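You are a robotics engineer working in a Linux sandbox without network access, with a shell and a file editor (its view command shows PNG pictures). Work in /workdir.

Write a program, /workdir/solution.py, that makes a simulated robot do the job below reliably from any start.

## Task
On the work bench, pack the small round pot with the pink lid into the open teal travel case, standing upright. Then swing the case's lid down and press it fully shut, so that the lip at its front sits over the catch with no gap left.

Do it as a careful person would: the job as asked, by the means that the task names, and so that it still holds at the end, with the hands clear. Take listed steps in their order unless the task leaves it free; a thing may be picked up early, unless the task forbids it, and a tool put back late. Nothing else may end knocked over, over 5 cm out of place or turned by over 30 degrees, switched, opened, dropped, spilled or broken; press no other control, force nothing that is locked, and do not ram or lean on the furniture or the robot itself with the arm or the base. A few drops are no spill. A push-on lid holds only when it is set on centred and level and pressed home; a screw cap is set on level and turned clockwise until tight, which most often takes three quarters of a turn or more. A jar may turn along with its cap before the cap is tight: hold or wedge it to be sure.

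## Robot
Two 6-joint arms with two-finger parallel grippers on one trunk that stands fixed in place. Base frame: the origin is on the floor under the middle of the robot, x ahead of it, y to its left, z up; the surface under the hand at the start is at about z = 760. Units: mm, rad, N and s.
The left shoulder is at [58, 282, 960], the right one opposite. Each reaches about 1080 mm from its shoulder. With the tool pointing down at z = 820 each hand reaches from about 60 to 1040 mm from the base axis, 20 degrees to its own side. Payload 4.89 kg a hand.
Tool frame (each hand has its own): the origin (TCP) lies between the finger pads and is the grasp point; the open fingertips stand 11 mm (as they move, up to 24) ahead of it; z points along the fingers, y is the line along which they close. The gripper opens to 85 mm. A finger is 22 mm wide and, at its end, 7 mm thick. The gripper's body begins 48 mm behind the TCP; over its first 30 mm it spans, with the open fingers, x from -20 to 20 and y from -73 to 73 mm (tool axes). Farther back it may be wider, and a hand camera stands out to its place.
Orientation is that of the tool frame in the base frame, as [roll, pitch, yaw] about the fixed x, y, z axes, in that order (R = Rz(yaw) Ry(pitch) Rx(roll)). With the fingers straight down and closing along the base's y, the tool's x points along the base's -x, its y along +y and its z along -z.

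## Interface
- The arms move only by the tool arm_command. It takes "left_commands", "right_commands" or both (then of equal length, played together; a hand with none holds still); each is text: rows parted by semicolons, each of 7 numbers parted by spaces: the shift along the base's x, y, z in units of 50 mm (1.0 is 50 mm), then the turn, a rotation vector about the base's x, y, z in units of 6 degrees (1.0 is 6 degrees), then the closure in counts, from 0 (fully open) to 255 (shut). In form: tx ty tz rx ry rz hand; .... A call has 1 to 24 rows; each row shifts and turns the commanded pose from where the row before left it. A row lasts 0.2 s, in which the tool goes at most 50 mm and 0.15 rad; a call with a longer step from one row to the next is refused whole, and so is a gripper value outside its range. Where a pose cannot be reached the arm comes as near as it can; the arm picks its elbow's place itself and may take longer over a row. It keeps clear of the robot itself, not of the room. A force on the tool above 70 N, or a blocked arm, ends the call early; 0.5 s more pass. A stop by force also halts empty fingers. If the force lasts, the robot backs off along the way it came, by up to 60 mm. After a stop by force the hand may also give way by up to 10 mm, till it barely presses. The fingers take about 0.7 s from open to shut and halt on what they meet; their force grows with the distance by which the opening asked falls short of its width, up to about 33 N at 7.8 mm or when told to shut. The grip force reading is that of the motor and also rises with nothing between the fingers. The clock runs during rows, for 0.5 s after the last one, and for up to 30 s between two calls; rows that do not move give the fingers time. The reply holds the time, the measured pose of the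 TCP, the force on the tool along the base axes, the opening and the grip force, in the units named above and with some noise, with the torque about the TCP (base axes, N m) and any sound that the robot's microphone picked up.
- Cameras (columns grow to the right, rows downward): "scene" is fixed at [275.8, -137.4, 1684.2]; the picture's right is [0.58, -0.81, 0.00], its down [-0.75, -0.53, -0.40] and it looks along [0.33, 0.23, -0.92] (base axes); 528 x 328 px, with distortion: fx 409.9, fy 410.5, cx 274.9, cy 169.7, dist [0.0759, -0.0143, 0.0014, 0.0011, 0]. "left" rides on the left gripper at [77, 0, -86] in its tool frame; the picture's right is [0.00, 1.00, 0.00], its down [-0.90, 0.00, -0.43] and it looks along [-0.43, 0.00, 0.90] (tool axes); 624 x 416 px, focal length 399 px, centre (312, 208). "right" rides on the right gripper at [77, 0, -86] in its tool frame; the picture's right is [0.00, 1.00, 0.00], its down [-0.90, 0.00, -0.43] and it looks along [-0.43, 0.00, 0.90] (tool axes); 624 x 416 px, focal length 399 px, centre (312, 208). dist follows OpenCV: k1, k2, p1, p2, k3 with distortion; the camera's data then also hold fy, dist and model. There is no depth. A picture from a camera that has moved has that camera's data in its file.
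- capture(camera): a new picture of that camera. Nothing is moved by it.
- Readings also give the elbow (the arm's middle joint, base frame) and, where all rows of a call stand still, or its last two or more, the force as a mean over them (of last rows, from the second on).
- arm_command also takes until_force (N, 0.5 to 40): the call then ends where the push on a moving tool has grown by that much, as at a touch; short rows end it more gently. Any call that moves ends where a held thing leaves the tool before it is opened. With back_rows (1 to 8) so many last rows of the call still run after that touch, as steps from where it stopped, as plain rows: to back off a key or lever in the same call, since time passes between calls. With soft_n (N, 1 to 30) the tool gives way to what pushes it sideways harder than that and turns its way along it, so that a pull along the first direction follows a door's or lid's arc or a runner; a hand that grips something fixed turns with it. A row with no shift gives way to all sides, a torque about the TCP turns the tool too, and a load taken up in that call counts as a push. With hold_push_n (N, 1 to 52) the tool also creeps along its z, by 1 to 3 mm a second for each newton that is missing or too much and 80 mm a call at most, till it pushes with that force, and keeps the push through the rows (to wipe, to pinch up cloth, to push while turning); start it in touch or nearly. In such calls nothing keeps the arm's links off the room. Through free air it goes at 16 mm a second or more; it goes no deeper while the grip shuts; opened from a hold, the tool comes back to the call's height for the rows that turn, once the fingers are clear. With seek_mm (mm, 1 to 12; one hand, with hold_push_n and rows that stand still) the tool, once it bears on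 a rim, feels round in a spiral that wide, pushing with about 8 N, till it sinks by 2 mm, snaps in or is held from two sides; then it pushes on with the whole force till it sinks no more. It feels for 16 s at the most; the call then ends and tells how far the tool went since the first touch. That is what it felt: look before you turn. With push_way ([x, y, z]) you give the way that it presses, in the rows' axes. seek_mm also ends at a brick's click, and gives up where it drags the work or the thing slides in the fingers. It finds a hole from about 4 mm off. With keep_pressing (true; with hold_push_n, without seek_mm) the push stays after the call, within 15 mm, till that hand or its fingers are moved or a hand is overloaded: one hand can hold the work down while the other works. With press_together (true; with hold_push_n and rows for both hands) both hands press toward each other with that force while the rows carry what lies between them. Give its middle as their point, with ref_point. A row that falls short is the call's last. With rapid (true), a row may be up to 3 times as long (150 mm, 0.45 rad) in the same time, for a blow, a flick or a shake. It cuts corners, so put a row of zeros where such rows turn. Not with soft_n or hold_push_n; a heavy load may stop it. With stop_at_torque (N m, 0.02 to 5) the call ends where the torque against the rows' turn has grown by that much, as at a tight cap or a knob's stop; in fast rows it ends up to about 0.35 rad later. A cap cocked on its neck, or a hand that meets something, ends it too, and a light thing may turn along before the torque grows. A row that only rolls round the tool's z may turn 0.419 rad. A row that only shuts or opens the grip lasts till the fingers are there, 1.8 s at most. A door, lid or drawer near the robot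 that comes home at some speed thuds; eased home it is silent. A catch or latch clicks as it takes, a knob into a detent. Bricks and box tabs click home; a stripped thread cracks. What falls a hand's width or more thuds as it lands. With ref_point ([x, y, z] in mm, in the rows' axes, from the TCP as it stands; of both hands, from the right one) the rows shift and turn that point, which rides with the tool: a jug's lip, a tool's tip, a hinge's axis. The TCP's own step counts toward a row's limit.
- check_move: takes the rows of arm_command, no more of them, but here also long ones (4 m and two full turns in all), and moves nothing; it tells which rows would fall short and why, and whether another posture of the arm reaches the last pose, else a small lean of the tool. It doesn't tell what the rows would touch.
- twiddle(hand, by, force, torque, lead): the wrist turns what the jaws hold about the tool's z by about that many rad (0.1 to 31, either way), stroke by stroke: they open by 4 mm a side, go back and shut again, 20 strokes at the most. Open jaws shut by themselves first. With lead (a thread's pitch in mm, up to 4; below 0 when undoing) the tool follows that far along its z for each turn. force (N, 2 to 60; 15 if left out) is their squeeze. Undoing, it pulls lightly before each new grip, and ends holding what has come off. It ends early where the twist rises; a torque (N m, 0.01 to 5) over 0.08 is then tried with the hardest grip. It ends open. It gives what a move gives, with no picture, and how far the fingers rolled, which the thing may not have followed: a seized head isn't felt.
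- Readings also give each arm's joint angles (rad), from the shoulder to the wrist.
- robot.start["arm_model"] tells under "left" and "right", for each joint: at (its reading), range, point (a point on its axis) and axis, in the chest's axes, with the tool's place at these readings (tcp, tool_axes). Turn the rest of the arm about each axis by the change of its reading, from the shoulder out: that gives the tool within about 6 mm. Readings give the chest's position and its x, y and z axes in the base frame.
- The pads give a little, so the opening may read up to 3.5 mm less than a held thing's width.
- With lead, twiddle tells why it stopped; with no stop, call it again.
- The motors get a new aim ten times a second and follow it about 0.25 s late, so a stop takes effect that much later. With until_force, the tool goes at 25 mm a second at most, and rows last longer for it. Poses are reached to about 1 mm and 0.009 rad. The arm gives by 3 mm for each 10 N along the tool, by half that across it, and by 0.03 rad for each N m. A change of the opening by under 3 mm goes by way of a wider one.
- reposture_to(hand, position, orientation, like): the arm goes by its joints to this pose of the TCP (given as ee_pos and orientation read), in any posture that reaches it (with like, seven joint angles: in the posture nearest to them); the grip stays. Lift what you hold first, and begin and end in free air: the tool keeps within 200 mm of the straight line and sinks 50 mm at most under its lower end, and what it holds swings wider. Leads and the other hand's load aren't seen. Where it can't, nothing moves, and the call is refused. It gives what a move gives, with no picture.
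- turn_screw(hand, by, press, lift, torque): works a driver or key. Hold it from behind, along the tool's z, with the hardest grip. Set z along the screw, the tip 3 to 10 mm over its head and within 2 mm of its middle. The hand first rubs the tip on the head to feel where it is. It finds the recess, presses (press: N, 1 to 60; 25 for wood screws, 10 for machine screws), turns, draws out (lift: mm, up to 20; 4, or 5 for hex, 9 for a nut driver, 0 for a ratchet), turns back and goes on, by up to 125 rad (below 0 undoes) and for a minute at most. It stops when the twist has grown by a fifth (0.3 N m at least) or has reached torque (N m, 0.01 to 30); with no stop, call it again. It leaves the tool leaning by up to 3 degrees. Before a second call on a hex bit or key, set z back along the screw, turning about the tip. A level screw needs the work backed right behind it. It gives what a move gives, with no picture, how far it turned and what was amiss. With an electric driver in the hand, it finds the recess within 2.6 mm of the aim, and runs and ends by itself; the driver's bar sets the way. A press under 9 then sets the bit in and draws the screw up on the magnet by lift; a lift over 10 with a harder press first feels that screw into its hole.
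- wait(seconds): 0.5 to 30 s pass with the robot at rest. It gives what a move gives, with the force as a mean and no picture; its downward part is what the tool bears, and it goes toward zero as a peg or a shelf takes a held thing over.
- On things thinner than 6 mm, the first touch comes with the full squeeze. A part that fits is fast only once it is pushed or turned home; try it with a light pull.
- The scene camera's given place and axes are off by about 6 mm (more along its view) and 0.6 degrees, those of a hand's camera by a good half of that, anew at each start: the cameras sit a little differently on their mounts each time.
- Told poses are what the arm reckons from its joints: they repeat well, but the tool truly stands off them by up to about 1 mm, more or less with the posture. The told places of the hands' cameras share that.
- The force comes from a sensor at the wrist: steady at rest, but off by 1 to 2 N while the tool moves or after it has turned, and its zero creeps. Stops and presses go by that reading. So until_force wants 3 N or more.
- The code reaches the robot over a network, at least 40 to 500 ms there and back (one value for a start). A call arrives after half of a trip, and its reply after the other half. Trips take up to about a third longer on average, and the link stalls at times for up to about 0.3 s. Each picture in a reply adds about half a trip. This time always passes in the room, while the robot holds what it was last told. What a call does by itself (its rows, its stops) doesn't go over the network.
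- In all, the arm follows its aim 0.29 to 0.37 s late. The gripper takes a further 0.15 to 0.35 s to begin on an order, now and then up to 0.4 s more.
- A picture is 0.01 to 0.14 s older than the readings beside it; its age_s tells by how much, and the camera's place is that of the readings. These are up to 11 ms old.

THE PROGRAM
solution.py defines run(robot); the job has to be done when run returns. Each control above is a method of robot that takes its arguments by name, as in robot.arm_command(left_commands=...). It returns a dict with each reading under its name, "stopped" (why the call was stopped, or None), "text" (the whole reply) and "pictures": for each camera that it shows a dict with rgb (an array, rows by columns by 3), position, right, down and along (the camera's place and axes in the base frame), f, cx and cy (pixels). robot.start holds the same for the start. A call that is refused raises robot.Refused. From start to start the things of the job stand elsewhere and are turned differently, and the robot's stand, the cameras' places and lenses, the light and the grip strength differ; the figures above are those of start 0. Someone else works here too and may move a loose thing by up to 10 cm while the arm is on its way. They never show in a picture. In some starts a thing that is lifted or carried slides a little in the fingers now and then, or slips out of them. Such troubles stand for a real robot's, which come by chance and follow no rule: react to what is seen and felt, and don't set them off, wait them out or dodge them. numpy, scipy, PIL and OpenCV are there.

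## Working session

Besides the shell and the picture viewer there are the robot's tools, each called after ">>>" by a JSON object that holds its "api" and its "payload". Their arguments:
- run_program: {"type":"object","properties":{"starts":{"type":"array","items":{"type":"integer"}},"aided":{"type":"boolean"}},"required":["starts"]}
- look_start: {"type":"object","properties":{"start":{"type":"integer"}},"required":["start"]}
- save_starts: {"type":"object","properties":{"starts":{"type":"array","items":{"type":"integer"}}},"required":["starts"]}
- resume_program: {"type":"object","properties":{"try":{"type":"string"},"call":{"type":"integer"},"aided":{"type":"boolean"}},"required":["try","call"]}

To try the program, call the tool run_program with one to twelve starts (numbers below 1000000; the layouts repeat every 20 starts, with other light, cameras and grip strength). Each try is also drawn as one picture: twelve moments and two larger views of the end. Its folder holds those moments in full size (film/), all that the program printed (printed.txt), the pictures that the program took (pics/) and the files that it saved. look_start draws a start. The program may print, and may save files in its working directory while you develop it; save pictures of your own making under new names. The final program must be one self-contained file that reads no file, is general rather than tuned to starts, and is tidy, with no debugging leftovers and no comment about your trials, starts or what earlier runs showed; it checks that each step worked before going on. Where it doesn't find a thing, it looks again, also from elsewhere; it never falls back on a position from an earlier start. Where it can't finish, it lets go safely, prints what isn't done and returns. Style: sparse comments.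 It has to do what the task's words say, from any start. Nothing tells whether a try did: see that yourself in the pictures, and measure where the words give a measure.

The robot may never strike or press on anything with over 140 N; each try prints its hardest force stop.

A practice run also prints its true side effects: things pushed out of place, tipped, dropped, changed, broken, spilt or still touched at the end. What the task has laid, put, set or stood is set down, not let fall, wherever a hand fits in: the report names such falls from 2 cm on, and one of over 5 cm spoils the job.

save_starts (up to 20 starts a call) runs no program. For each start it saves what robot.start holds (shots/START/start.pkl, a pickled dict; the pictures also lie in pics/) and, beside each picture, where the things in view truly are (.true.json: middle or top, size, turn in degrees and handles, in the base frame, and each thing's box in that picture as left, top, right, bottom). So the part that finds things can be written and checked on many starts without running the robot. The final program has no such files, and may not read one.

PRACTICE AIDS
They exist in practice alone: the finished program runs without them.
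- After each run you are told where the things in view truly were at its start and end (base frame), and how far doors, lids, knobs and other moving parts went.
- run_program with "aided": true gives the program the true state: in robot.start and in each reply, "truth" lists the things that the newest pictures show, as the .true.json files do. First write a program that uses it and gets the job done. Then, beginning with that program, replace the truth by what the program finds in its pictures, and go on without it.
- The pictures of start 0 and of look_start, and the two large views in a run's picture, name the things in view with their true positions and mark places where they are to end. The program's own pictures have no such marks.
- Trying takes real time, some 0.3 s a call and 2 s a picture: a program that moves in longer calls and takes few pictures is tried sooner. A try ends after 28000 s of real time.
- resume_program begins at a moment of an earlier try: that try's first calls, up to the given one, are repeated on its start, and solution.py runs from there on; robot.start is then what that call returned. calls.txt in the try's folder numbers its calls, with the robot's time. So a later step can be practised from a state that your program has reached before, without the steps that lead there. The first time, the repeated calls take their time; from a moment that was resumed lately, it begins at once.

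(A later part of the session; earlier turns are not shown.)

```bash
cd /workdir/dev && cat p_dev.py p_fault.py fault.py lg.sh; ls /workdir /workdir/* | head -100
```

```text
_LOG = []
def _f(v):
    if isinstance(v, np.ndarray): return str(np.round(v, 2 if len(v) == 4 else 1).tolist())
    if isinstance(v, (list, tuple)): return '(' + ', '.join(_f(x) for x in v) + ')'
    if isinstance(v, (float, np.floating)): return '%.2f' % v
    return str(v)
def note(*a):
    with open('log.txt', 'a') as f: f.write('      # ' + ' '.join(_f(x) for x in a) + '\n')
class _Proxy:
    def __init__(s, r): s.r = r; s.start = r.start; s.Refused = r.Refused; s.n = 0; s.t = None; s.truth(r.start)
    def truth(s, l):
        if not l.get('truth'): return ''
        T = {x['name']: x for x in l['truth']}; o = []
        for k, n in (('pink-lidded travel pot', 'pot'), ('pink pot lid', 'plid'), ('case', 'case'), ('travel case lid', 'lid')):
            if k in T and not (n == 'plid' and 'pink-lidded travel pot' in T):
                x = T[k]; o.append(f"{n} {x['now']}" if n == 'lid' else f"{n} {x.get('centre', x.get('top'))} {x.get('tilt') if n != 'case' else x.get('yaw')}")
        t = ' | ' + ' '.join(o)
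        if t == s.t: return ''
        s.t = t; return t
    def __getattr__(s, name):
        def call(**kw):
            try: l = getattr(s.r, name)(**kw)
            except s.Refused as e:
                note('REFUSED', name, e); raise
            s.n += 1
            if name == 'capture':
                line = 'capture ' + kw['camera']
                import pickle
                pickle.dump(dict(pic=l['pictures'][kw['camera']], truth=l.get('truth'), rest=dict(getattr(s, '_last', None) or {})) if False else dict(pic=l['pictures'][kw['camera']], truth=l.get('truth'), rest=s.__dict__.get('last', {})), open('v%03d_%s.pkl' % (s.n, kw['camera']), 'wb'))
            elif name == 'check_move': line = 'check_move ' + l['text'][:200].replace('\n', ' ')
            else:
                s.last = {k: v for k, v in l.items() if k.startswith(('left', 'right'))}
                h = 'left' if 'left_commands' in kw or name == 'wait' else 'right'
                line = f"{h[0]} {l[h + '_ee_pos']} F{l[h + '_force']} w{l[h + '_grip_width']}" + (f" uf{kw['until_force']}" if 'until_force' in kw else '') + (f" STOP {l['stopped'][:30] if 'as much as was asked' in l['stopped'] else l['stopped']}" if l['stopped'] else '') + (f" HEARD {l['heard']}" if l.get('heard') else '')
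            with open('log.txt', 'a') as f: f.write(f"{s.n} [{l.get('clock')}] {line}{s.truth(l)}\n")
            return l
        return call
_run = run
def run(robot): _run(_Proxy(robot))


class _Faulty:
    """Practice only: stages drops, and fakes moved things by shifting the early pictures."""
    def __init__(s, r):
        s.r, s.start, s.Refused = r, r.start, r.Refused
        s.plan = dict(FAULTS.get(tuple(r.start['left_ee_pos'][:2]), {})); s.carry = 0; s.caps = 0
        note('FAULT PLAN', s.plan)
    def __getattr__(s, name): return getattr(s.r, name)
    def capture(s, **kw):
        l = s.r.capture(**kw); s.caps += 1
        if 'shift' in s.plan:
            first, last, v = s.plan['shift']
            if first <= s.caps <= last:
                p = l['pictures'][kw['camera']]; p['position'] = np.array(p['position'], float) + [*v, 0]; note('FAKE SHIFT', s.caps)
        return l
    def arm_command(s, **kw):
        rows = kw.get('left_commands', '').split(';')
        if rows[0].endswith(' 255') and not rows[0].startswith('0 0 0 0 0 0'):
            s.carry += 1
            if s.carry in s.plan:
                share, kick = s.plan[s.carry]; k = int(round(share * len(rows))); note('STAGED DROP', s.carry, k, len(rows))
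                if k: s.r.arm_command(left_commands=';'.join(rows[:k]))
                if kick:
                    t = ' '.join(str(x) for x in kick)
                    b = ' '.join(str(-x) for x in kick)
                    s.r.arm_command(left_commands=';'.join([t + ' 255'] * 5))
                    s.r.arm_command(left_commands='0 0 0 0 0 0 60')
                    s.r.arm_command(left_commands=';'.join(['0 0 0.4 0 0 0 60'] + [b + ' 60'] * 5))
                else:
                    s.r.arm_command(left_commands='0 0 0 0 0 0 90')
                l = s.r.arm_command(left_commands='0 0 0 0 0 0 255'); l['stopped'] = 'the held thing left the tool'
                return l
        return s.r.arm_command(**kw)
def run(robot): _run(_Faulty(_Proxy(robot)))
_Job = Job
class Job(_Job):
    """Practice only: first moves the pot to a given spot, so that the job meets it there."""
    def pack_pot(self, settled=False):
        spot = self.robot.plan.pop('put', None)
        if spot:
            self.locate_case(self.look_from_behind); pot = self.locate_pot(); h = self.left
            axes = hand_axes(spot[2], pitch=spot[3]); assert self.pick(pot, axes)
            goal = np.array([*spot[:2], 0.0])
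            h.move(*self.grip_pose(goal, axes, 75), step=20); h.move(*self.grip_pose(goal, axes, 8), step=10); h.feel_down(780, 4)
            h.set_opening(RELEASE_WIDTH); self.free_left_hand(); note('STAGED PUT DONE')
        super().pack_pot(settled)
import sys,pickle
plan=eval(sys.argv[1])
F={tuple(pickle.load(open(f'/workdir/shots/{s}/start.pkl','rb'))['left_ee_pos'][:2]):p for s,p in plan.items()}
src=''.join(open('/workdir/dev/'+f).read() for f in('p_head.py','p_see.py','p_job.py','p_dev.py'))+f'\nFAULTS={F!r}\n'+open('/workdir/dev/p_fault.py').read()
open('/workdir/solution.py','w').write(src)
# compact log: lg.sh RUN [from]
awk -v f=${2:-0} '{ if ($1+0>0) n=$1+0; if (n>=f) print }' /workdir/runs/$1/log.txt | sed 's/ case \[[^]]*\] [-0-9.]* lid/ lid/; s/\.0\([],]\)/\1/g' | grep -E '#|STOP|\| pot' | grep -v 'stayed\|# carry\|# case' | sed 's/ F\[[^]]*\]//; s/ lid 108.0//' | cut -c1-${3:-170}
/workdir/solution.py

/workdir:
dev
pics
runs
shots
solution.py
start0

/workdir/dev:
aided1.py
brief.sh
build.sh
col.py
crops.py
data.py
fault.py
fing.py
fp.pkl
hands_left.png
hands_right.png
lg.sh
lib0.py
load.py
m.png
mont.py
p_dev.py
p_fault.py
p_head.py
p_job.py
p_job_v1.py
p_job_v2.py
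p_see.py
p_see_v1.py
p_see_v2.py
scenes0.png
scenes1.png
summ.py
t_cast.py
t_clut.py
t_col.py
t_dbg.py
t_dim.py
t_fp.py
t_fp2.py
t_fp3.py
t_hand.py
t_in.py
t_map.py
t_ov.py
t_pair.py
t_pot.py
t_pot2.py
t_scene.py
t_swing.py
t_up.py
t_up2.py
t_wood.py
x_lip.py
x_tip.py

/workdir/pics:

/workdir/runs:
002_start8
003_start8
004_start8
005_start20
005_start21
005_start22
005_start23
005_start24
005_start25
005_start26
005_start27
006_start20
009_start100
010_start101
010_start102
010_start103
010_start104
010_start105
010_start106
010_start107
010_start108
010_start109
010_start110
011_start111
011_start112
011_start113
011_start114
011_start115
011_start116
011_start117
011_start118
011_start119
012_start100
013_start120
014_start120
```

```bash
cd /workdir/dev && python3 fault.py "{42:{2:(1,None)}, 43:{3:(1,None)}, 45:{3:(1,(0,0,0,0,1.2,0))}, 46:{3:(1,(0,0,0,1.2,0,0))}, 40:{1:(1,None)}}" && wc -l ../solution.py
```

```text
902 ../solution.py
```

>>> {"api": "run_program", "payload": {"starts": [40,42,43,45,46], "aided": true}}

```text
start 40: the program ran to its end; ended at 280 s after 146 calls; force stops 0; side effects: none; picture: runs/019_start40/film.png
truly, at the start (base frame, mm): pink-lidded travel pot middle [531.0, 150.0, 777.0], turned 180.0 degrees; case top [591.0, -20.0, 764.0], turned 180.0 degrees; travel case lid middle [591.0, -107.0, 872.0], turned to 108.0 degrees (shut 0.0, open 108.0); large white pump head middle [632.0, 210.0, 992.0], slid to -0.0 (shut 0.0, open 14.0); large white pump top middle [635.0, 205.0, 869.0], turned -146.0 degrees; travel case snap lip middle [591.0, -122.0, 935.0], slid to -0.0 (shut 0.0, open 2.0); white spray button middle [620.0, 350.0, 871.0], slid to -0.0 (shut 0.0, open 5.0); clear spray cover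 middle [620.0, 350.0, 867.0], turned 165.0 degrees; large white-topped pump bottle middle [635.0, 205.0, 858.0], turned -146.0 degrees; white spray top middle [620.0, 350.0, 813.0], turned 165.0 degrees; small orange pump middle [625.0, 435.0, 871.0], slid to -0.0 (shut 0.0, open 6.0); orange pump top middle [620.0, 435.0, 812.0], turned 4.0 degrees; small white-topped spray bottle middle [620.0, 350.0, 805.0], turned 165.0 degrees; pink pot lid middle [531.0, 150.0, 791.0], turned 180.0 degrees; pink spray button middle [620.0, 520.0, 871.0], slid to -0.0 (shut 0.0, open 5.0); clear spray cover middle [620.0, 520.0, 867.0], turned -170.0 degrees
truly, at the end (base frame, mm): case top [591.0, -21.0, 764.0], turned -180.0 degrees; travel case lid middle [591.0, -19.0, 810.0], turned to -0.0 degrees (shut 0.0, open 108.0); large white pump head middle [638.0, 210.0, 992.0], slid to -0.0 (shut 0.0, open 14.0); white spray button middle [620.0, 350.0, 871.0], slid to -0.0 (shut 0.0, open 5.0); clear spray cover middle [620.0, 350.0, 867.0], turned 165.0 degrees; small orange pump middle [625.0, 435.0, 871.0], slid to -0.0 (shut 0.0, open 6.0); large white pump top middle [642.0, 205.0, 869.0], turned -145.0 degrees; white spray top middle [620.0, 350.0, 813.0], turned 165.0 degrees; orange pump top middle [620.0, 435.0, 812.0], turned 4.0 degrees; pink spray top middle [620.0, 520.0, 813.0], turned -170.0 degrees; small white-topped spray bottle middle [620.0, 350.0, 805.0], turned 165.0 degrees; small orange-topped lotion bottle middle [620.0, 435.0, 805.0], turned 4.0 degrees; large white-topped pump bottle middle [642.0, 205.0, 858.0], turned -145.0 degrees; small pink-topped spray bottle middle [620.0, 520.0, 805.0], turned -170.0 degrees
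truly, parts that move: travel case lid turns from 0 (shut) to 108 (open) degrees: 108 at the start, -0 to 108 on the way, -0 at the end; large white pump head slides from 0 (shut) to 14 (open) mm: -0 at the start, -0 to -0 on the way, -0 at the end; travel case snap lip slides from 0 (shut) to 2 (open) mm: -0 at the start, -0 to 0.5 on the way, 0 at the end; white spray button slides from 0 (shut) to 5 (open) mm: -0 at the start, -0 to -0 on the way, -0 at the end; small orange pump slides from 0 (shut) to 6 (open) mm: -0 at the start, -0 to -0 on the way, -0 at the end; pink spray button slides from 0 (shut) to 5 (open) mm: -0 at the start, -0 to -0 on the way, -0 at the end; blue spray button slides from 0 (shut) to 5 (open) mm: -0 at the start, -0 to -0 on the way, -0 at the end

start 42: the program ran to its end; ended at 222 s after 128 calls; force stops 0; side effects: none; picture: runs/019_start42/film.png
truly, at the start (base frame, mm): case top [499.0, -50.0, 764.0], turned -170.0 degrees; travel case lid middle [514.0, -136.0, 872.0], turned to 108.0 degrees (shut 0.0, open 108.0); large white pump head middle [632.0, 210.0, 992.0], slid to -0.0 (shut 0.0, open 14.0); travel case snap lip middle [517.0, -150.0, 935.0], slid to -0.0 (shut 0.0, open 2.0); large white pump top middle [635.0, 205.0, 869.0], turned -146.0 degrees; large white-topped pump bottle middle [635.0, 205.0, 858.0], turned -146.0 degrees; white spray button middle [620.0, 350.0, 871.0], slid to -0.0 (shut 0.0, open 5.0); clear spray cover middle [620.0, 350.0, 867.0], turned 165.0 degrees; white spray top middle [620.0, 350.0, 813.0], turned 165.0 degrees; pink pot lid middle [450.0, 150.0, 791.0], turned 180.0 degrees; travel case middle [499.0, -50.0, 784.0], turned -170.0 degrees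; blue cleaning cloth middle [642.0, -262.0, 763.0], its own corners [[538.0, -164.0, 763.0], [542.0, -361.0, 763.0], [741.0, -357.0, 763.0], [736.0, -160.0, 764.0]], 100% lying open; small orange pump middle [625.0, 435.0, 871.0], slid to -0.0 (shut 0.0, open 6.0); small white-topped spray bottle middle [620.0, 350.0, 805.0], turned 165.0 degrees; orange pump top middle [620.0, 435.0, 812.0], turned 4.0 degrees; small orange-topped lotion bottle middle [620.0, 435.0, 805.0], turned 4.0 degrees
truly, at the end (base frame, mm): case top [499.0, -51.0, 764.0], turned -170.0 degrees; travel case lid middle [499.0, -49.0, 810.0], turned to -0.0 degrees (shut 0.0, open 108.0); large white pump top middle [635.0, 205.0, 869.0], turned -146.0 degrees; small white-topped spray bottle middle [620.0, 350.0, 805.0], turned 165.0 degrees; large white-topped pump bottle middle [635.0, 205.0, 858.0], turned -146.0 degrees
truly, parts that move: travel case lid turns from 0 (shut) to 108 (open) degrees: 108 at the start, -0 to 108 on the way, -0 at the end; large white pump head slides from 0 (shut) to 14 (open) mm: -0 at the start, -0 to -0 on the way, -0 at the end; travel case snap lip slides from 0 (shut) to 2 (open) mm: -0 at the start, -0 to 0.5 on the way, 0 at the end; white spray button slides from 0 (shut) to 5 (open) mm: -0 at the start, -0 to -0 on the way, -0 at the end; small orange pump slides from 0 (shut) to 6 (open) mm: -0 at the start, -0 to -0 on the way, -0 at the end

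start 43: the program ran to its end; ended at 310 s after 186 calls; force stops 0; side effects: pot pink was dropped, not set down; pink-lidded travel pot was let fall 6 cm into its place; picture: runs/019_start43/film.png
truly, at the start (base frame, mm): pink-lidded travel pot middle [480.0, 160.0, 777.0], turned 180.0 degrees; case top [540.0, -10.0, 764.0], turned 180.0 degrees; travel case lid middle [540.0, -97.0, 872.0], turned to 108.0 degrees (shut 0.0, open 108.0); large white pump head middle [632.0, 260.0, 992.0], slid to -0.0 (shut 0.0, open 14.0); large white pump top middle [635.0, 255.0, 869.0], turned -146.0 degrees; travel case snap lip middle [540.0, -112.0, 935.0], slid to -0.0 (shut 0.0, open 2.0); white spray button middle [620.0, 400.0, 871.0], slid to -0.0 (shut 0.0, open 5.0); clear spray cover middle [620.0, 400.0, 867.0], turned 165.0 degrees; large white-topped pump bottle middle [635.0, 255.0, 858.0], turned -146.0 degrees; white spray top middle [620.0, 400.0, 813.0], turned 165.0 degrees; small orange pump middle [626.0, 485.0, 871.0], slid to -0.0 (shut 0.0, open 6.0); small white-topped spray bottle middle [620.0, 400.0, 805.0], turned 165.0 degrees; orange pump top middle [620.0, 485.0, 812.0], turned 4.0 degrees; small orange-topped lotion bottle middle [620.0, 485.0, 805.0], turned 4.0 degrees; pink pot lid middle [480.0, 160.0, 791.0], turned 180.0 degrees; green screw cap middle [890.0, 260.0, 930.0], turned -90.0 degrees
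truly, at the end (base frame, mm): case top [540.0, -10.0, 764.0], turned 180.0 degrees; travel case lid middle [540.0, -9.0, 810.0], turned to -0.0 degrees (shut 0.0, open 108.0); large white pump head middle [632.0, 260.0, 992.0], slid to -0.0 (shut 0.0, open 14.0); large white pump top middle [635.0, 255.0, 869.0], turned -146.0 degrees; white spray button middle [620.0, 400.0, 871.0], slid to -0.0 (shut 0.0, open 5.0); clear spray cover middle [620.0, 400.0, 867.0], turned 165.0 degrees; white spray top middle [620.0, 400.0, 813.0], turned 165.0 degrees; large white-topped pump bottle middle [635.0, 255.0, 858.0], turned -146.0 degrees; small white-topped spray bottle middle [620.0, 400.0, 805.0], turned 165.0 degrees
truly, parts that move: travel case lid turns from 0 (shut) to 108 (open) degrees: 108 at the start, -0 to 108 on the way, -0 at the end; large white pump head slides from 0 (shut) to 14 (open) mm: -0 at the start, -0 to -0 on the way, -0 at the end; travel case snap lip slides from 0 (shut) to 2 (open) mm: -0 at the start, -0 to 0.3 on the way, 0 at the end; white spray button slides from 0 (shut) to 5 (open) mm: -0 at the start, -0 to -0 on the way, -0 at the end; small orange pump slides from 0 (shut) to 6 (open) mm: -0 at the start, -0 to -0 on the way, -0 at the end; pink spray button slides from 0 (shut) to 5 (open) mm: -0 at the start, -0 to -0 on the way, -0 at the end

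start 45: the program ran to its end; ended at 207 s after 127 calls; force stops 0; side effects: pot pink tipped; case was pushed out of place; picture: runs/019_start45/film.png
truly, at the start (base frame, mm): pink-lidded travel pot middle [480.0, 183.0, 777.0], turned 180.0 degrees; case top [544.0, -38.0, 764.0], turned -170.0 degrees; travel case lid middle [560.0, -124.0, 872.0], turned to 108.0 degrees (shut 0.0, open 108.0); large white pump head middle [632.0, 210.0, 992.0], slid to -0.0 (shut 0.0, open 14.0); large white pump top middle [635.0, 205.0, 869.0], turned -146.0 degrees; white spray button middle [620.0, 350.0, 871.0], slid to -0.0 (shut 0.0, open 5.0); clear spray cover middle [620.0, 350.0, 867.0], turned 165.0 degrees; travel case snap lip middle [562.0, -138.0, 935.0], slid to -0.0 (shut 0.0, open 2.0); white spray top middle [620.0, 350.0, 813.0], turned 165.0 degrees; large white-topped pump bottle middle [635.0, 205.0, 858.0], turned -146.0 degrees; small orange pump middle [625.0, 435.0, 871.0], slid to -0.0 (shut 0.0, open 6.0); orange pump top middle [620.0, 435.0, 812.0], turned 4.0 degrees; small white-topped spray bottle middle [620.0, 350.0, 805.0], turned 165.0 degrees; pink spray button middle [620.0, 520.0, 871.0], slid to -0.0 (shut 0.0, open 5.0); pink pot lid middle [480.0, 183.0, 791.0], turned 180.0 degrees; clear spray cover middle [620.0, 520.0, 867.0], turned -170.0 degrees
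truly, at the end (base frame, mm): pink-lidded travel pot middle [409.0, 154.0, 783.0], turned -29.0 degrees; case top [350.0, 116.0, 764.0], turned 1.0 degrees; travel case lid middle [348.0, 203.0, 872.0], turned to 108.0 degrees (shut 0.0, open 108.0); travel case snap lip middle [348.0, 217.0, 935.0], slid to -0.0 (shut 0.0, open 2.0); large white pump head middle [632.0, 210.0, 992.0], slid to -0.0 (shut 0.0, open 14.0); white spray button middle [620.0, 350.0, 871.0], slid to -0.0 (shut 0.0, open 5.0); clear spray cover middle [620.0, 350.0, 867.0], turned 165.0 degrees; small orange pump middle [625.0, 435.0, 871.0], slid to -0.0 (shut 0.0, open 6.0); large white pump top middle [635.0, 205.0, 869.0], turned -146.0 degrees; white spray top middle [620.0, 350.0, 813.0], turned 165.0 degrees; orange pump top middle [620.0, 435.0, 812.0], turned 4.0 degrees; pink spray button middle [620.0, 520.0, 871.0], slid to -0.0 (shut 0.0, open 5.0); pink spray top middle [620.0, 520.0, 813.0], turned -170.0 degrees; small white-topped spray bottle middle [620.0, 350.0, 805.0], turned 165.0 degrees; small orange-topped lotion bottle middle [620.0, 435.0, 805.0], turned 4.0 degrees; large white-topped pump bottle middle [635.0, 205.0, 858.0], turned -146.0 degrees
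truly, parts that move: travel case lid turns from 0 (shut) to 108 (open) degrees: 108 at the start, 108 to 108 on the way, 108 at the end; large white pump head slides from 0 (shut) to 14 (open) mm: -0 at the start, -0 to -0 on the way, -0 at the end; white spray button slides from 0 (shut) to 5 (open) mm: -0 at the start, -0 to -0 on the way, -0 at the end; travel case snap lip slides from 0 (shut) to 2 (open) mm: -0 at the start, -0 to -0 on the way, -0 at the end; small orange pump slides from 0 (shut) to 6 (open) mm: -0 at the start, -0 to -0 on the way, -0 at the end; pink spray button slides from 0 (shut) to 5 (open) mm: -0 at the start, -0 to -0 on the way, -0 at the end; blue spray button slides from 0 (shut) to 5 (open) mm: -0 at the start, -0 to -0 on the way, -0 at the end
Not done: packing the pot and shutting the case (the case can't be found)

start 46: the program ran to its end; ended at 270 s after 161 calls; force stops 0; side effects: none; picture: runs/019_start46/film.png
truly, at the start (base frame, mm): case top [342.0, -93.0, 764.0], turned 172.0 degrees; travel case lid middle [331.0, -179.0, 872.0], turned to 108.0 degrees (shut 0.0, open 108.0); large white pump head middle [631.0, 160.0, 992.0], slid to -0.0 (shut 0.0, open 14.0); large white pump top middle [635.0, 155.0, 869.0], turned -146.0 degrees; large white-topped pump bottle middle [635.0, 155.0, 858.0], turned -146.0 degrees; white spray button middle [620.0, 300.0, 871.0], slid to -0.0 (shut 0.0, open 5.0); clear spray cover middle [620.0, 300.0, 867.0], turned 165.0 degrees; white spray top middle [620.0, 300.0, 813.0], turned 165.0 degrees; blue cleaning cloth middle [643.0, -312.0, 763.0], its own corners [[538.0, -214.0, 763.0], [542.0, -411.0, 763.0], [741.0, -407.0, 763.0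], [736.0, -210.0, 764.0]], 100% lying open; travel case snap lip middle [329.0, -193.0, 935.0], slid to -0.0 (shut 0.0, open 2.0); small orange pump middle [625.0, 385.0, 871.0], slid to -0.0 (shut 0.0, open 6.0); small white-topped spray bottle middle [620.0, 300.0, 805.0], turned 165.0 degrees; orange pump top middle [620.0, 385.0, 812.0], turned 4.0 degrees; pink pot lid middle [295.0, 100.0, 791.0], turned 180.0 degrees; small orange-topped lotion bottle middle [620.0, 385.0, 805.0], turned 4.0 degrees; small funnel middle [760.0, 280.0, 783.0], turned -180.0 degrees
truly, at the end (base frame, mm): case top [337.0, -118.0, 764.0], turned 174.0 degrees; travel case lid middle [337.0, -116.0, 810.0], turned to -0.0 degrees (shut 0.0, open 108.0); small orange pump middle [625.0, 385.0, 871.0], slid to -0.0 (shut 0.0, open 6.0); large white pump head middle [631.0, 160.0, 992.0], slid to -0.0 (shut 0.0, open 14.0); white spray button middle [620.0, 300.0, 871.0], slid to -0.0 (shut 0.0, open 5.0); orange pump top middle [620.0, 385.0, 812.0], turned 4.0 degrees; white spray top middle [620.0, 300.0, 813.0], turned 165.0 degrees; pink spray top middle [620.0, 470.0, 813.0], turned -170.0 degrees; large white pump top middle [635.0, 155.0, 869.0], turned -146.0 degrees; white pot lid middle [565.0, 470.0, 791.0], turned 180.0 degrees; small orange-topped lotion bottle middle [620.0, 385.0, 805.0], turned 4.0 degrees; small white-topped spray bottle middle [620.0, 300.0, 805.0], turned 165.0 degrees; small pink-topped spray bottle middle [620.0, 470.0, 805.0], turned -170.0 degrees; large white-topped pump bottle middle [635.0, 155.0, 858.0], turned -146.0 degrees; blue cleaning cloth middle [643.0, -312.0, 763.0], its own corners [[538.0, -214.0, 763.0], [542.0, -411.0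, 763.0], [741.0, -407.0, 763.0], [736.0, -210.0, 764.0]], 100% lying open; pink pot lid middle [336.0, -120.0, 795.0], turned -52.0 degrees
truly, parts that move: travel case lid turns from 0 (shut) to 108 (open) degrees: 108 at the start, -0 to 108 on the way, -0 at the end; large white pump head slides from 0 (shut) to 14 (open) mm: -0 at the start, -0 to -0 on the way, -0 at the end; white spray button slides from 0 (shut) to 5 (open) mm: -0 at the start, -0 to -0 on the way, -0 at the end; travel case snap lip slides from 0 (shut) to 2 (open) mm: -0 at the start, -0 to 0.6 on the way, 0 at the end; small orange pump slides from 0 (shut) to 6 (open) mm: -0 at the start, -0 to -0 on the way, -0 at the end
```

```bash
cd /workdir/dev && cut -c1-230 ../runs/019_start45/log.txt | sed -n 15,130p
```

```text
      # pot 1147.60 (([479.1, 181.9, 778.0], [0.0, 0.0, 1.0], 1.30, True))
      # grasp (0, 0, 0, 0, 0, 0, 0, 0, 0, 0, 0, 0, 0, 0, 0, 0, 0, 0, 0, 0, 0, 0, 0, 0, 0, 0, 0, 0, 0, 0, 1, 5, 31, 37, 5, 3, 0, 0, 0, 0, 0, 0, 121, 17, 3, 0, 0, 0, 0, 0, 0, 0, 0, 14, 7, 0, 0, 0, 0, 0, 0, 0, 0) 11
10 [14.9] l [479.5, 182.1, 1078.5] F[-0.1, 0.0, -0.3] w85.2
11 [16.5] l [479.6, 181.7, 948.1] F[0.0, -0.4, -0.4] w85.2
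12 [None] capture left
      # pot 948.10 (([480.1, 181.6, 778.0], [0.0, 0.0, 1.0], 1.38, True))
13 [18.2] l [480.6, 181.9, 858.4] F[0.1, -0.4, -0.7] w85.2
14 [None] capture left
      # pot 858.40 (([480.0, 182.2, 778.0], [0.0, 0.0, 1.0], 1.28, True))
15 [19.8] l [480.5, 182.0, 858.3] F[0.0, -0.1, -0.4] w66.4
16 [23.6] l [480.5, 182.0, 788.1] F[-0.2, -0.1, 0.3] w66.4 uf5
17 [None] capture left
      # pot 788.10 (([479.1, 182.4, 778.0], [0.0, 0.0, 1.0], 1.10, True))
18 [26.2] l [480.4, 182.0, 788.3] F[-0.2, -0.2, 0.4] w44.0 | pot [480.0, 182.0, 777.0] 0 case [544.0, -38.0, 764.0] -170.0 lid 108.0
19 [27.3] l [480.4, 182.0, 788.3] F[-0.1, 0.0, 0.5] w44.0
20 [29.1] l [480.1, 182.0, 855.2] F[-0.1, -0.3, -0.3] w44.0 | pot [480.0, 182.0, 844.0] 0 case [544.0, -38.0, 764.0] -170.0 lid 108.0
21 [30.2] l [480.1, 182.0, 855.0] F[-0.2, -0.3, -0.9] w44.0
22 [None] capture right
      # stayed? [545.74, -34.99, 0.19, 1.9]
      # carry (0, 1, 20, 2, 3, 22, 4, 5, 24, 8, 9, 28, 16, 17, 36)
23 [33.5] l [512.6, 73.6, 856.0] F[-1.2, -1.8, 0.6] w44.0 | pot [513.0, 74.0, 845.0] 1 case [544.0, -38.0, 764.0] -170.0 lid 108.0
24 [None] capture right
      # stayed? [545.52, -34.78, 0.19, 1.9]
      # STAGED DROP 3 10 10
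25 [36.7] l [546.2, -35.5, 856.2] F[-1.1, -3.4, 1.2] w44.0 | pot [546.0, -35.0, 845.0] 0 case [544.0, -38.0, 764.0] -170.0 lid 108.0
26 [38.7] l [546.2, -35.8, 856.9] F[-1.8, -4.3, 1.1] w44.0 | pot [540.0, -35.0, 848.0] 36 case [544.0, -38.0, 764.0] -170.0 lid 108.0
27 [40.3] l [546.3, -35.7, 856.8] F[-1.8, -4.0, 0.9] w65.6 | pot [495.0, -84.0, 783.0] 180 case [544.0, -38.0, 764.0] -170.0 lid 108.0
28 [42.3] l [546.1, -35.7, 876.5] F[-0.7, -4.0, 1.2] w65.6
29 [44.3] l [546.3, -35.8, 876.5] F[-1.0, -3.7, 1.2] w0.0
30 [45.4] l [546.3, -35.8, 876.5] F[-0.9, -3.7, 1.4] w0.0
31 [46.5] l [546.3, -35.8, 876.5] F[-0.8, -3.8, 1.0] w0.0
32 [48.4] l [546.3, -35.8, 876.5] F[-0.9, -3.8, 1.2] w58.0
33 [50.4] l [545.6, -36.6, 1079.9] F[-1.4, -4.2, 0.8] w58.0
34 [51.8] l [545.7, -36.6, 1079.9] F[-1.0, -4.1, 0.8] w85.2
35 [55.2] l [419.7, 379.4, 1130.4] F[-0.2, -0.4, -0.2] w85.2
36 [56.4] r [545.6, -302.4, 1171.3] F[-0.6, -1.0, -1.2] w85.2
37 [None] capture right
      # case [545.83, -35.64, 0.19, 1.9]
38 [None] capture scene
39 [59.7] l [521.1, 569.6, 1129.0] F[-0.5, -0.3, 0.3] w85.2
40 [None] capture left
      # pot 1129.00 (([634.8, 515.9, 782.0], [0.7, -0.7, 0.0], 0.45, True))
41 [61.8] l [613.8, 516.0, 1152.0] F[0.2, 0.0, 0.6] w85.2
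42 [None] capture left
      # pot 1152.00 (([625.3, 518.2, 778.0], [-0.0, -0.0, -1.0], 0.41, True))
      # confirm [625.3, 518.2, 778.0] [0.0, 0.0, 1.0]
      # pot 1152.00 ()
43 [66.8] l [379.0, -81.2, 1133.5] F[0.0, 0.3, 0.2] w85.2
44 [None] capture left
      # pot 1133.50 ()
45 [69.2] l [373.0, 100.4, 1143.0] F[-0.1, -0.2, 0.4] w85.2
46 [None] capture left
47 [71.6] l [368.7, -87.9, 1129.8] F[-0.2, -0.2, -0.1] w85.2
48 [None] capture left
      # pot 1129.80 ()
49 [74.2] l [233.6, 100.1, 1143.6] F[0.4, -0.3, -0.1] w85.2
50 [None] capture left
51 [77.1] l [372.9, -100.2, 1143.4] F[-0.6, -0.2, 0.4] w85.2
52 [None] capture left
53 [79.2] l [233.3, -99.6, 1143.7] F[0.1, 0.1, 0.3] w85.2
54 [None] capture left
55 [82.4] l [573.1, 0.3, 1143.5] F[-0.4, -0.1, 0.0] w85.2
56 [None] capture left
57 [85.0] l [363.2, -83.7, 1128.7] F[-0.2, -0.5, -0.2] w85.2
58 [None] capture left
      # pot 1128.70 ()
59 [88.6] l [373.2, 320.4, 1143.1] F[-0.2, -0.3, 0.0] w85.2
60 [None] capture left
61 [92.2] l [368.0, -84.7, 1133.6] F[-0.3, 0.0, 0.2] w85.2
62 [None] capture left
      # pot 1133.60 ()
63 [96.1] l [419.3, 379.8, 1130.1] F[-0.2, -0.5, 0.2] w85.2
64 [None] capture scene
65 [99.1] l [518.1, 569.3, 1129.7] F[-0.4, 0.2, 0.4] w85.2
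66 [None] capture left
      # pot 1129.70 (([748.7, 553.3, 782.0], [0.3, -1.0, 0.0], 0.46, False), ([635.0, 515.8, 782.0], [0.7, -0.7, 0.0], 0.45, True))
67 [101.3] l [614.0, 515.2, 1152.3] F[-0.4, 0.0, 0.4] w85.2
68 [None] capture left
      # pot 1152.30 (([625.7, 518.3, 778.0], [-0.0, -0.0, -1.0], 0.41, True))
      # confirm [625.7, 518.3, 778.0] [0.0, 0.0, 1.0]
      # pot 1152.30 ()
69 [106.5] l [378.9, -81.3, 1133.4] F[0.1, 0.1, 0.1] w85.2
70 [None] capture left
      # pot 1133.40 (([500.7, -84.5, 782.0], [-0.0, -0.0, -1.0], 0.40, True))
71 [108.5] l [479.6, -84.3, 1152.1] F[-0.4, 0.1, 0.3] w85.2
72 [None] capture left
      # pot 1152.10 (([491.6, -86.3, 782.0], [0.0, 0.0, 1.0], 1.11, True))
      # confirm [491.6, -86.3, 782.0] [-0.0, -0.0, -1.0]
      # pot 1152.10 (([500.7, -84.5, 782.0], [-0.0, -0.0, -1.0], 0.40, True))
      # grasp (111, 141, 149, 143, 120, 80, 46, 64, 64, 75, 87, 93, 111, 141, 155, 156, 139, 108, 88, 114, 143, 53, 88, 129, 172, 205, 206, 219, 220, 208, 243, 228, 143, 124, 109, 107, 99, 70, 38, 29, 37, 37, 124, 109, 106, 89, 56
73 [113.1] l [458.9, 35.4, 1053.4] F[-2.1, -4.7, 2.0] w85.2
74 [114.7] l [473.8, -19.0, 936.5] F[-2.1, -3.9, 1.2] w85.2
75 [None] capture left
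      # pot 936.50 (([495.6, -86.4, 782.0], [-0.0, -0.0, -1.0], 0.80, True))
76 [116.4] l [487.6, -57.5, 855.2] F[-1.5, -4.3, 1.8] w85.2
77 [None] capture left
      # pot 855.20 (([494.8, -85.7, 782.0], [-0.0, -0.0, -1.0], 0.71, True))
78 [118.0] l [487.7, -57.3, 855.1] F[-2.0, -4.5, 1.6] w66.0
79 [121.6] l [494.3, -85.8, 791.2] F[0.1, 0.9, -0.3] w66.0 uf5
80 [127.6] l [494.7, -85.9, 792.2] F[0.1, -0.6, 1.3] w47.2 | pot [496.0, -84.0, 783.0] 180 case [545.0, -33.0, 764.0] -166.0 lid 108.0
81 [128.7] l [494.7, -85.9, 792.1] F[0.4, -0.8, 1.7] w46.8 | pot [496.0, -84.0, 783.0] 180 case [545.0, -33.0, 764.0] -165.0 lid 108.0
82 [130.5] l [486.9, -55.7, 854.4] F[0.1, -0.1, -2.4] w47.2 | pot [488.0, -54.0, 845.0] 179 case [536.0, -2.0, 822.0] -165.0 lid 108.0
83 [131.6] l [486.8, -55.9, 854.7] F[0.0, -0.3, -2.1] w47.2 | pot [488.0, -54.0, 846.0] 179 case [536.0, -2.0, 822.0] -165.0 lid 108.0
84 [132.8] l [486.8, -55.9, 854.7] F[0.2, -0.2, -2.4] w47.2
      # carry (0, 8, 20, 18, 239, 22, 4, 5, 24, 6, 15, 26, 27, 246, 28, 10, 11, 30, 12, 26, 32, 54, 301, 57, 16, 17, 36)
85 [138.6] l [432.2, 96.4, 856.2] F[2.5, 6.4, -3.7] w47.2 | pot [430.0, 97.0, 847.0] 179 case [362.0, 114.0, 824.0] -46.0 lid 108.0
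86 [141.6] l [410.0, 155.5, 856.3] F[3.2, 8.5, -4.7] w47.2 | pot [409.0, 154.0, 847.0] 180 case [349.0, 117.0, 825.0] 0.0 lid 108.0
87 [144.6] l [410.2, 155.5, 803.8] F[-0.2, -0.1, -1.5] w47.2 uf4 | pot [409.0, 154.0, 795.0] 180 case [349.0, 117.0, 772.0] 1.0 lid 108.0
88 [145.8] l [410.2, 155.6, 803.7] F[-0.2, 0.3, -1.0] w47.2
89 [148.1] l [410.6, 155.8, 792.1] F[0.5, 0.6, -0.2] w46.8 uf4 STOP stopped in row 8 (left hand):  | pot [409.0, 155.0, 783.0] 180 case [349.0, 116.0, 764.0] 1.0 lid 108.0
90 [149.2] l [410.6, 155.8, 792.1] F[0.3, 0.5, -0.1] w46.8
91 [150.4] l [410.6, 155.9, 792.1] F[0.2, 0.4, 0.2] w46.8 uf4 STOP stopped in row 3 (left hand):  | pot [409.0, 155.0, 783.0] 180 case [350.0, 116.0, 764.0] 1.0 lid 108.0
      # down (803.80, 792.10, 792.10)
92 [151.8] l [410.4, 155.2, 792.1] F[0.1, -0.1, -0.1] w57.6 | pot [409.0, 154.0, 783.0] 180 case [350.0, 116.0, 764.0] 1.0 lid 108.0
93 [154.4] l [411.8, 16.1, 1080.2] F[-0.1, 0.0, -0.4] w57.6
94 [156.4] l [411.9, 16.1, 1080.2] F[-0.5, 0.3, -0.5] w85.2
```

View /workdir/runs/019_start45/film.png

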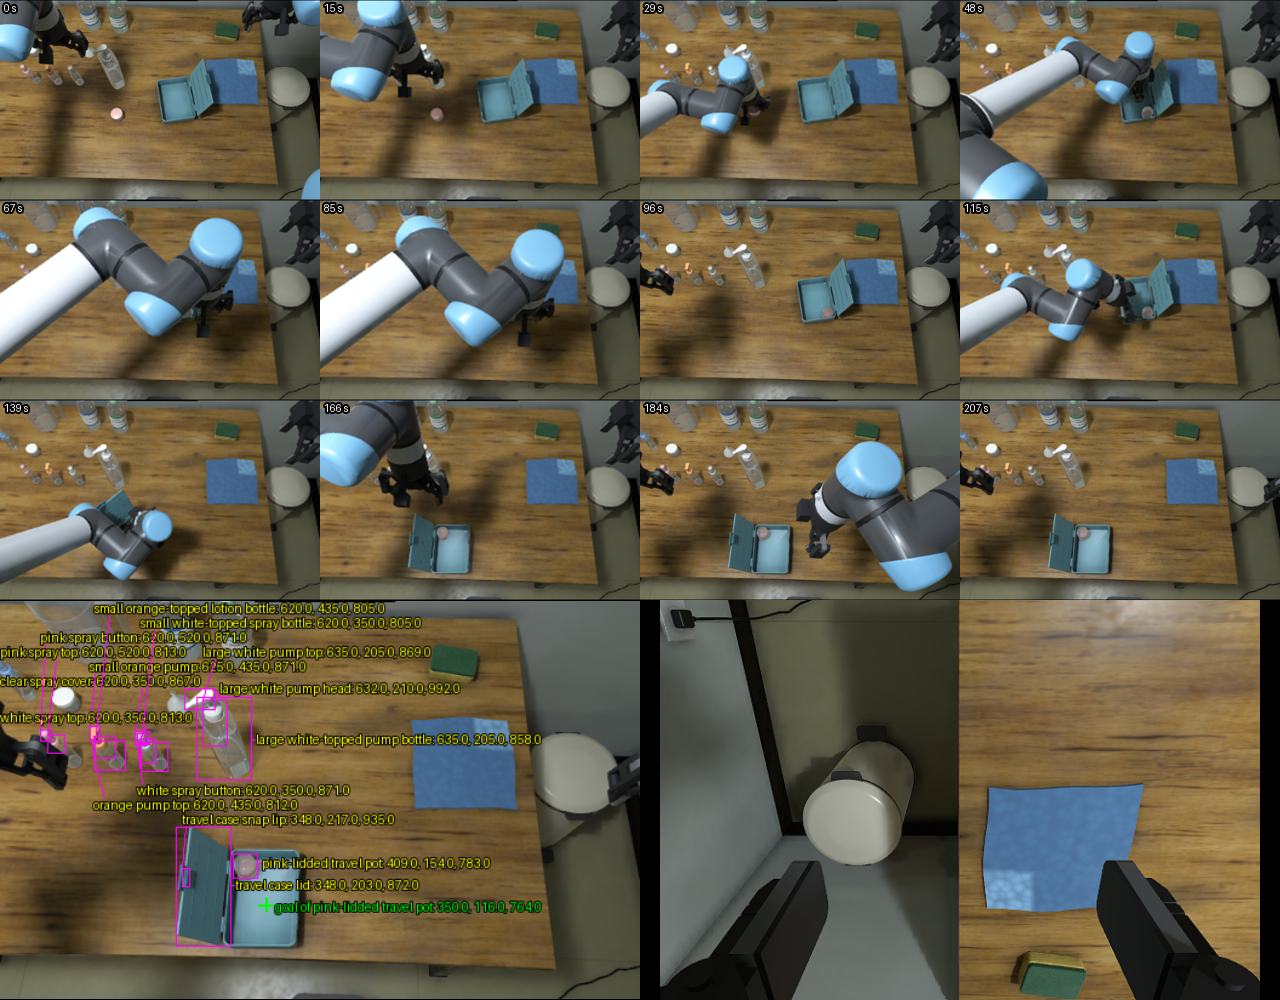

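```bash
cd /workdir/dev && bash lg.sh 019_start40 0 200 | grep -v '# pot' | head -70; echo ------; bash lg.sh 019_start46 20 200 | grep -v '# pot' | head -50; grep -h -o ' w4[0-9]\.[0-9]\| w3[5-9]\.[0-9]' ../runs/*/log.txt | sort | uniq -c
```

```text
      # FAULT PLAN {1: (1, None)}
      # confirm [531.4, 150.4, 778] [0, 0, 1]
      # grasp (90, 114, 65, 6, 0, 0, 0, 0, 0, 0, 0, 0, 0, 0, 0, 0, 0, 0, 0, 0, 0, 0, 0, 0, 0, 0, 0, 0, 0, 6, 40, 74, 92, 125, 167, 131, 95, 70, 28, 1, 0, 0, 183, 276, 205, 120, 70, 28, 1, 0, 0, 0, 5, 
      # STAGED DROP 1 5 5
20 [34] l [531.2, 150.5, 856.3] w44.0 | pot [531, 151, 845] 0
21 [35.8] l [531.1, 150.5, 856.2] w55.6 | pot [528, 182, 782] 87
22 [37.6] l [531.1, 150.5, 856.2] w0.0 | pot [525, 183, 781] 89
      # confirm [626.4, 520.6, 778] [-0, -0, -1]
      # confirm [525.6, 184, 782] [0, 1, 0]
      # grasp (99, 59, 0, 0, 10, 0, 4, 8, 0, 0, 0, 0, 0, 0, 0, 0, 10, 0, 4, 8, 0, 0, 0, 0, 0, 0, 0, 1, 11, 57, 72, 79, 98, 109, 92, 71, 66, 21, 0, 0, 0, 0, 194, 134, 75, 82, 21, 0, 0, 0, 0, 0, 10, 9, 
      # confirm [626.3, 520.3, 778] [-0, -0, -1]
      # confirm [525.2, 184.3, 782] [0, 1, 0]
      # grasp (94, 51, 0, 0, 10, 0, 4, 8, 0, 0, 0, 0, 0, 0, 0, 0, 10, 0, 4, 8, 0, 0, 0, 0, 0, 0, 0, 1, 11, 57, 66, 74, 92, 95, 81, 64, 60, 21, 0, 0, 0, 0, 187, 121, 68, 73, 21, 0, 0, 0, 0, 0, 9, 9, 2,
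65 [115.8] l [525.4, 185.1, 855.6] w42.9 | pot [525, 183, 849] 89
67 [123.3] l [479.4, 176, 856.4] w42.9 | pot [481, 177, 850] 89
68 [128.3] l [461.5, 172.4, 856.7] w42.9 | pot [461, 167, 852] 27
69 [131.5] l [461.8, 172.3, 803.2] w42.9 uf4 | pot [462, 167, 798] 27
71 [135.9] l [461.9, 172.2, 788.6] w42.9 uf4 STOP stopped in row 11 (left hand): | pot [462, 167, 783] 27
73 [138.7] l [461.9, 172.3, 788.5] w42.9 uf4 STOP stopped in row 3 (left hand): 
      # down (803.20, 788.60, 788.50)
74 [140.3] l [461.8, 172.4, 788.5] w57.5 | pot [463, 178, 777] 0
      # confirm [463.6, 179.1, 778] [0, 0, 1]
      # grasp (0, 0, 0, 0, 0, 0, 0, 0, 0, 0, 0, 0, 0, 0, 0, 0, 0, 0, 0, 0, 0, 0, 0, 0, 0, 0, 0, 0, 0, 0, 0, 0, 5, 4, 0, 0, 0, 0, 0, 0, 0, 0, 68, 0, 0, 0, 0, 0, 0, 0, 0, 0, 3, 33, 10, 1, 0, 0, 0, 0, 0,
92 [171.8] l [462.8, 179.1, 787.6] w42.4 | pot [463, 179, 777] 0
94 [175.3] l [462.8, 179.3, 856.3] w42.4 | pot [463, 179, 846] 0
97 [180.3] l [526.3, 80.5, 856] w42.4 | pot [527, 80, 845] 0
99 [184] l [591.1, -17.5, 856.1] w42.4 | pot [591, -18, 845] 0
101 [187.7] l [591.3, -17.4, 807.9] w42.4 uf4 | pot [591, -18, 797] 0
103 [192] l [591.2, -17.2, 791.6] w42.4 uf4 STOP stopped in row 11 (left hand): | pot [591, -18, 781] 0
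105 [194.9] l [591.2, -17.2, 791.6] w42.4 uf4 STOP stopped in row 3 (left hand): 
      # down (807.90, 791.60, 791.60)
      # confirm [591.8, -17.9, 782] [0, 0, 1]
      # grasp (21, 7, 0, 0, 0, 0, 0, 0, 0, 9, 22, 28, 21, 8, 19, 53, 79, 88, 77, 51, 18, 49, 63, 108, 145, 105, 88, 110, 144, 105, 62, 48, 37, 15, 5, 4, 1, 0, 0, 0, 1, 4, 15, 5, 4, 1, 17, 24, 0, 1, 4,
      # swing -45 (0, 0, 0, 0)
123 [236.1] r [545.8, 28.9, 848.6] w34.0 | pot [591, -18, 781] 0 lid 8.3
124 [237.9] r [545.4, 38.2, 852.2] w34.0 | pot [591, -18, 781] 0 lid 1.5
132 [254.3] r [592.9, 30.4, 835.9] w0.0 uf15 STOP stopped in row 16 (right hand) HEARD thud | pot [591, -18, 781] 0 lid -0.0
136 [261.2] r [592.3, 30.3, 836.3] w0.0 uf3 STOP stopped in row 13 (right hand)
140 [268.6] r [592.4, -64.8, 836.2] w0.0 uf3 STOP stopped in row 13 (right hand)
      # touch (835.90, 836.30, 836.20)
------
20 [29.2] l [294.1, 99.9, 856] w44.2 | pot [295, 100, 845] 0
21 [30.3] l [294.1, 99.8, 855.9] w44.2 | pot [295, 99, 845] 0
23 [33.6] l [317.9, 2.6, 855.6] w44.2 | pot [318, 2, 845] 0
      # STAGED DROP 3 10 10
25 [36.7] l [342.2, -93.9, 856.4] w44.2 | pot [342, -95, 846] 0
26 [38.5] l [341.8, -93.9, 856.6] w44.2 | pot [342, -88, 847] 36
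27 [39.8] l [342.7, -93.7, 856.6] w65.6 | pot [395, -98, 790] 84
28 [41.7] l [342.3, -94.1, 876.5] w65.6 | pot [396, -118, 785] 89
      # confirm [395, -119, 786] [0.3, 1, 0]
      # grasp (30, 28, 26, 18, 18, 18, 19, 24, 31, 29, 14, 13, 30, 30, 45, 67, 89, 78, 52, 25, 31, 48, 63, 111, 117, 105, 92, 64, 52, 63, 46, 38, 29, 32, 32, 29, 20, 18, 22, 22, 26, 37, 32, 32, 29, 20
50 [78.8] l [395.6, -118.4, 792.4] w35.5 | pot [396, -119, 786] 90
52 [81.6] l [395.4, -118.7, 855.5] w35.5 | pot [396, -119, 849] 90
55 [88.5] l [410.1, 71.5, 855.9] w35.5 | pot [411, 72, 849] 90
56 [91.4] l [409.6, 71.5, 804.3] w35.5 uf4 | pot [411, 72, 798] 90
57 [92.5] l [409.6, 71.5, 804.4] w35.5 | pot [410, 72, 798] 90
58 [95.2] l [409.5, 71.5, 788.6] w35.5 uf4 STOP stopped in row 10 (left hand): | pot [411, 72, 782] 90
59 [96.2] l [409.5, 71.5, 788.6] w35.5 | pot [410, 72, 782] 90
60 [97.4] l [409.5, 71.4, 788.6] w35.5 uf4 STOP stopped in row 3 (left hand):  | pot [411, 72, 782] 90
      # down (804.30, 788.60, 788.60)
61 [98.8] l [409.5, 71.4, 788.5] w58.2 | pot [411, 73, 781] 89
      # confirm [412, 70.2, 782] [-1, 0, 0]
      # grasp (0, 0, 0, 0, 0, 0, 0, 0, 0, 0, 0, 0, 0, 0, 0, 0, 0, 0, 0, 0, 0, 0, 0, 0, 0, 0, 0, 0, 0, 0, 0, 0, 0, 3, 3, 0, 0, 0, 0, 0, 0, 0, 34, 32, 0, 0, 0, 0, 0, 0, 0, 0, 0, 0, 0, 0, 0, 1, 3, 3, 1, 
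78 [125.5] l [410.3, 72.6, 787.7] w42.2 | pot [411, 72, 782] 88
80 [128.4] l [411, 71.7, 856.8] w42.2 | pot [412, 72, 850] 88
82 [135.4] l [409, 71.9, 856.1] w42.2 | pot [409, 68, 850] 51
83 [136.9] l [408.9, 72, 855.7] w42.2 | pot [409, 66, 852] 26
84 [139.9] l [409, 71.7, 804.7] w42.2 uf4 | pot [409, 66, 801] 26
86 [143.9] l [408.8, 71.5, 787.2] w42.2 uf4 STOP stopped in row 12 (left hand): | pot [409, 66, 783] 26
88 [146.1] l [408.8, 71.6, 787.2] w42.2 uf4 STOP stopped in row 3 (left hand): 
      # down (804.70, 787.20, 787.20)
89 [147.5] l [408.7, 71.6, 787.1] w57.6 | pot [410, 75, 777] 0
      # confirm [410.1, 72.6, 778] [0, 0, 1]
      # grasp (0, 0, 0, 0, 0, 0, 0, 0, 0, 0, 0, 0, 0, 0, 0, 0, 0, 0, 0, 0, 0, 0, 0, 0, 0, 0, 0, 0, 0, 0, 0, 0, 0, 3, 3, 0, 0, 0, 0, 0, 0, 0, 42, 35, 0, 0, 0, 0, 0, 0, 0, 0, 0, 0, 0, 0, 0, 0, 1, 1, 0, 
107 [175.2] l [408.7, 73.8, 787.8] w42.9 | pot [410, 74, 777] 0
109 [178] l [408.2, 74, 856.2] w42.9 | pot [410, 74, 845] 0
112 [182.4] l [372.7, -22.5, 855.8] w42.9 | pot [374, -23, 845] 0
114 [185.5] l [336.2, -117.9, 856] w42.9 | pot [336, -119, 845] 0
116 [188.6] l [336.5, -118.1, 808.3] w42.9 uf4 | pot [336, -119, 797] 0
118 [192.5] l [336.6, -118.1, 792] w42.9 uf4 STOP stopped in row 12 (left hand): | pot [336, -120, 781] 0
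119 [193.6] l [336.6, -118, 792] w42.9 | pot [336, -119, 781] 0
120 [194.7] l [336.6, -118.1, 792] w42.9 uf4 STOP stopped in row 3 (left hand):  | pot [336, -120, 781] 0
      # down (808.30, 792.00, 792.00)
121 [196.1] l [336.6, -118.1, 791.9] w57.6 | pot [336, -119, 781] 0
      # confirm [335.8, -121.8, 782] [0, 0, 1]
      # grasp (23, 9, 0, 0, 0, 0, 0, 0, 6, 19, 38, 39, 23, 18, 40, 76, 88, 88, 78, 48, 19, 71, 98, 149, 161, 116, 105, 153, 165, 112, 75, 60, 42, 16, 4, 2, 0, 0, 0, 0, 1, 4, 16, 4, 2, 0, 0, 0, 0, 1, 4
      # swing -45 (0, 0, 0, 0)
138 [232.4] r [297.3, -65.8, 849] w33.9 | pot [336, -120, 781] 0 lid 9.6
139 [234] r [299.1, -56.3, 852.6] w33.9 | pot [336, -120, 781] 0 lid 1.4
147 [248.5] r [343.7, -69.1, 836.8] w0.0 uf15 STOP stopped in row 15 (right hand) HEARD thud | pot [336, -120, 781] 0 lid -0.0
151 [254.3] r [343.2, -68.8, 836.8] w0.0 uf3 STOP stopped in row 12 (right hand)
     11  w35.5
     32  w42.2
     33  w42.4
     11  w42.7
     43  w42.8
     88  w42.9
     11  w43.2
     11  w43.5
     22  w43.7
     99  w43.9
    152  w44.0
     57  w44.1
     22  w44.2
      4  w46.8
      8  w47.2
```

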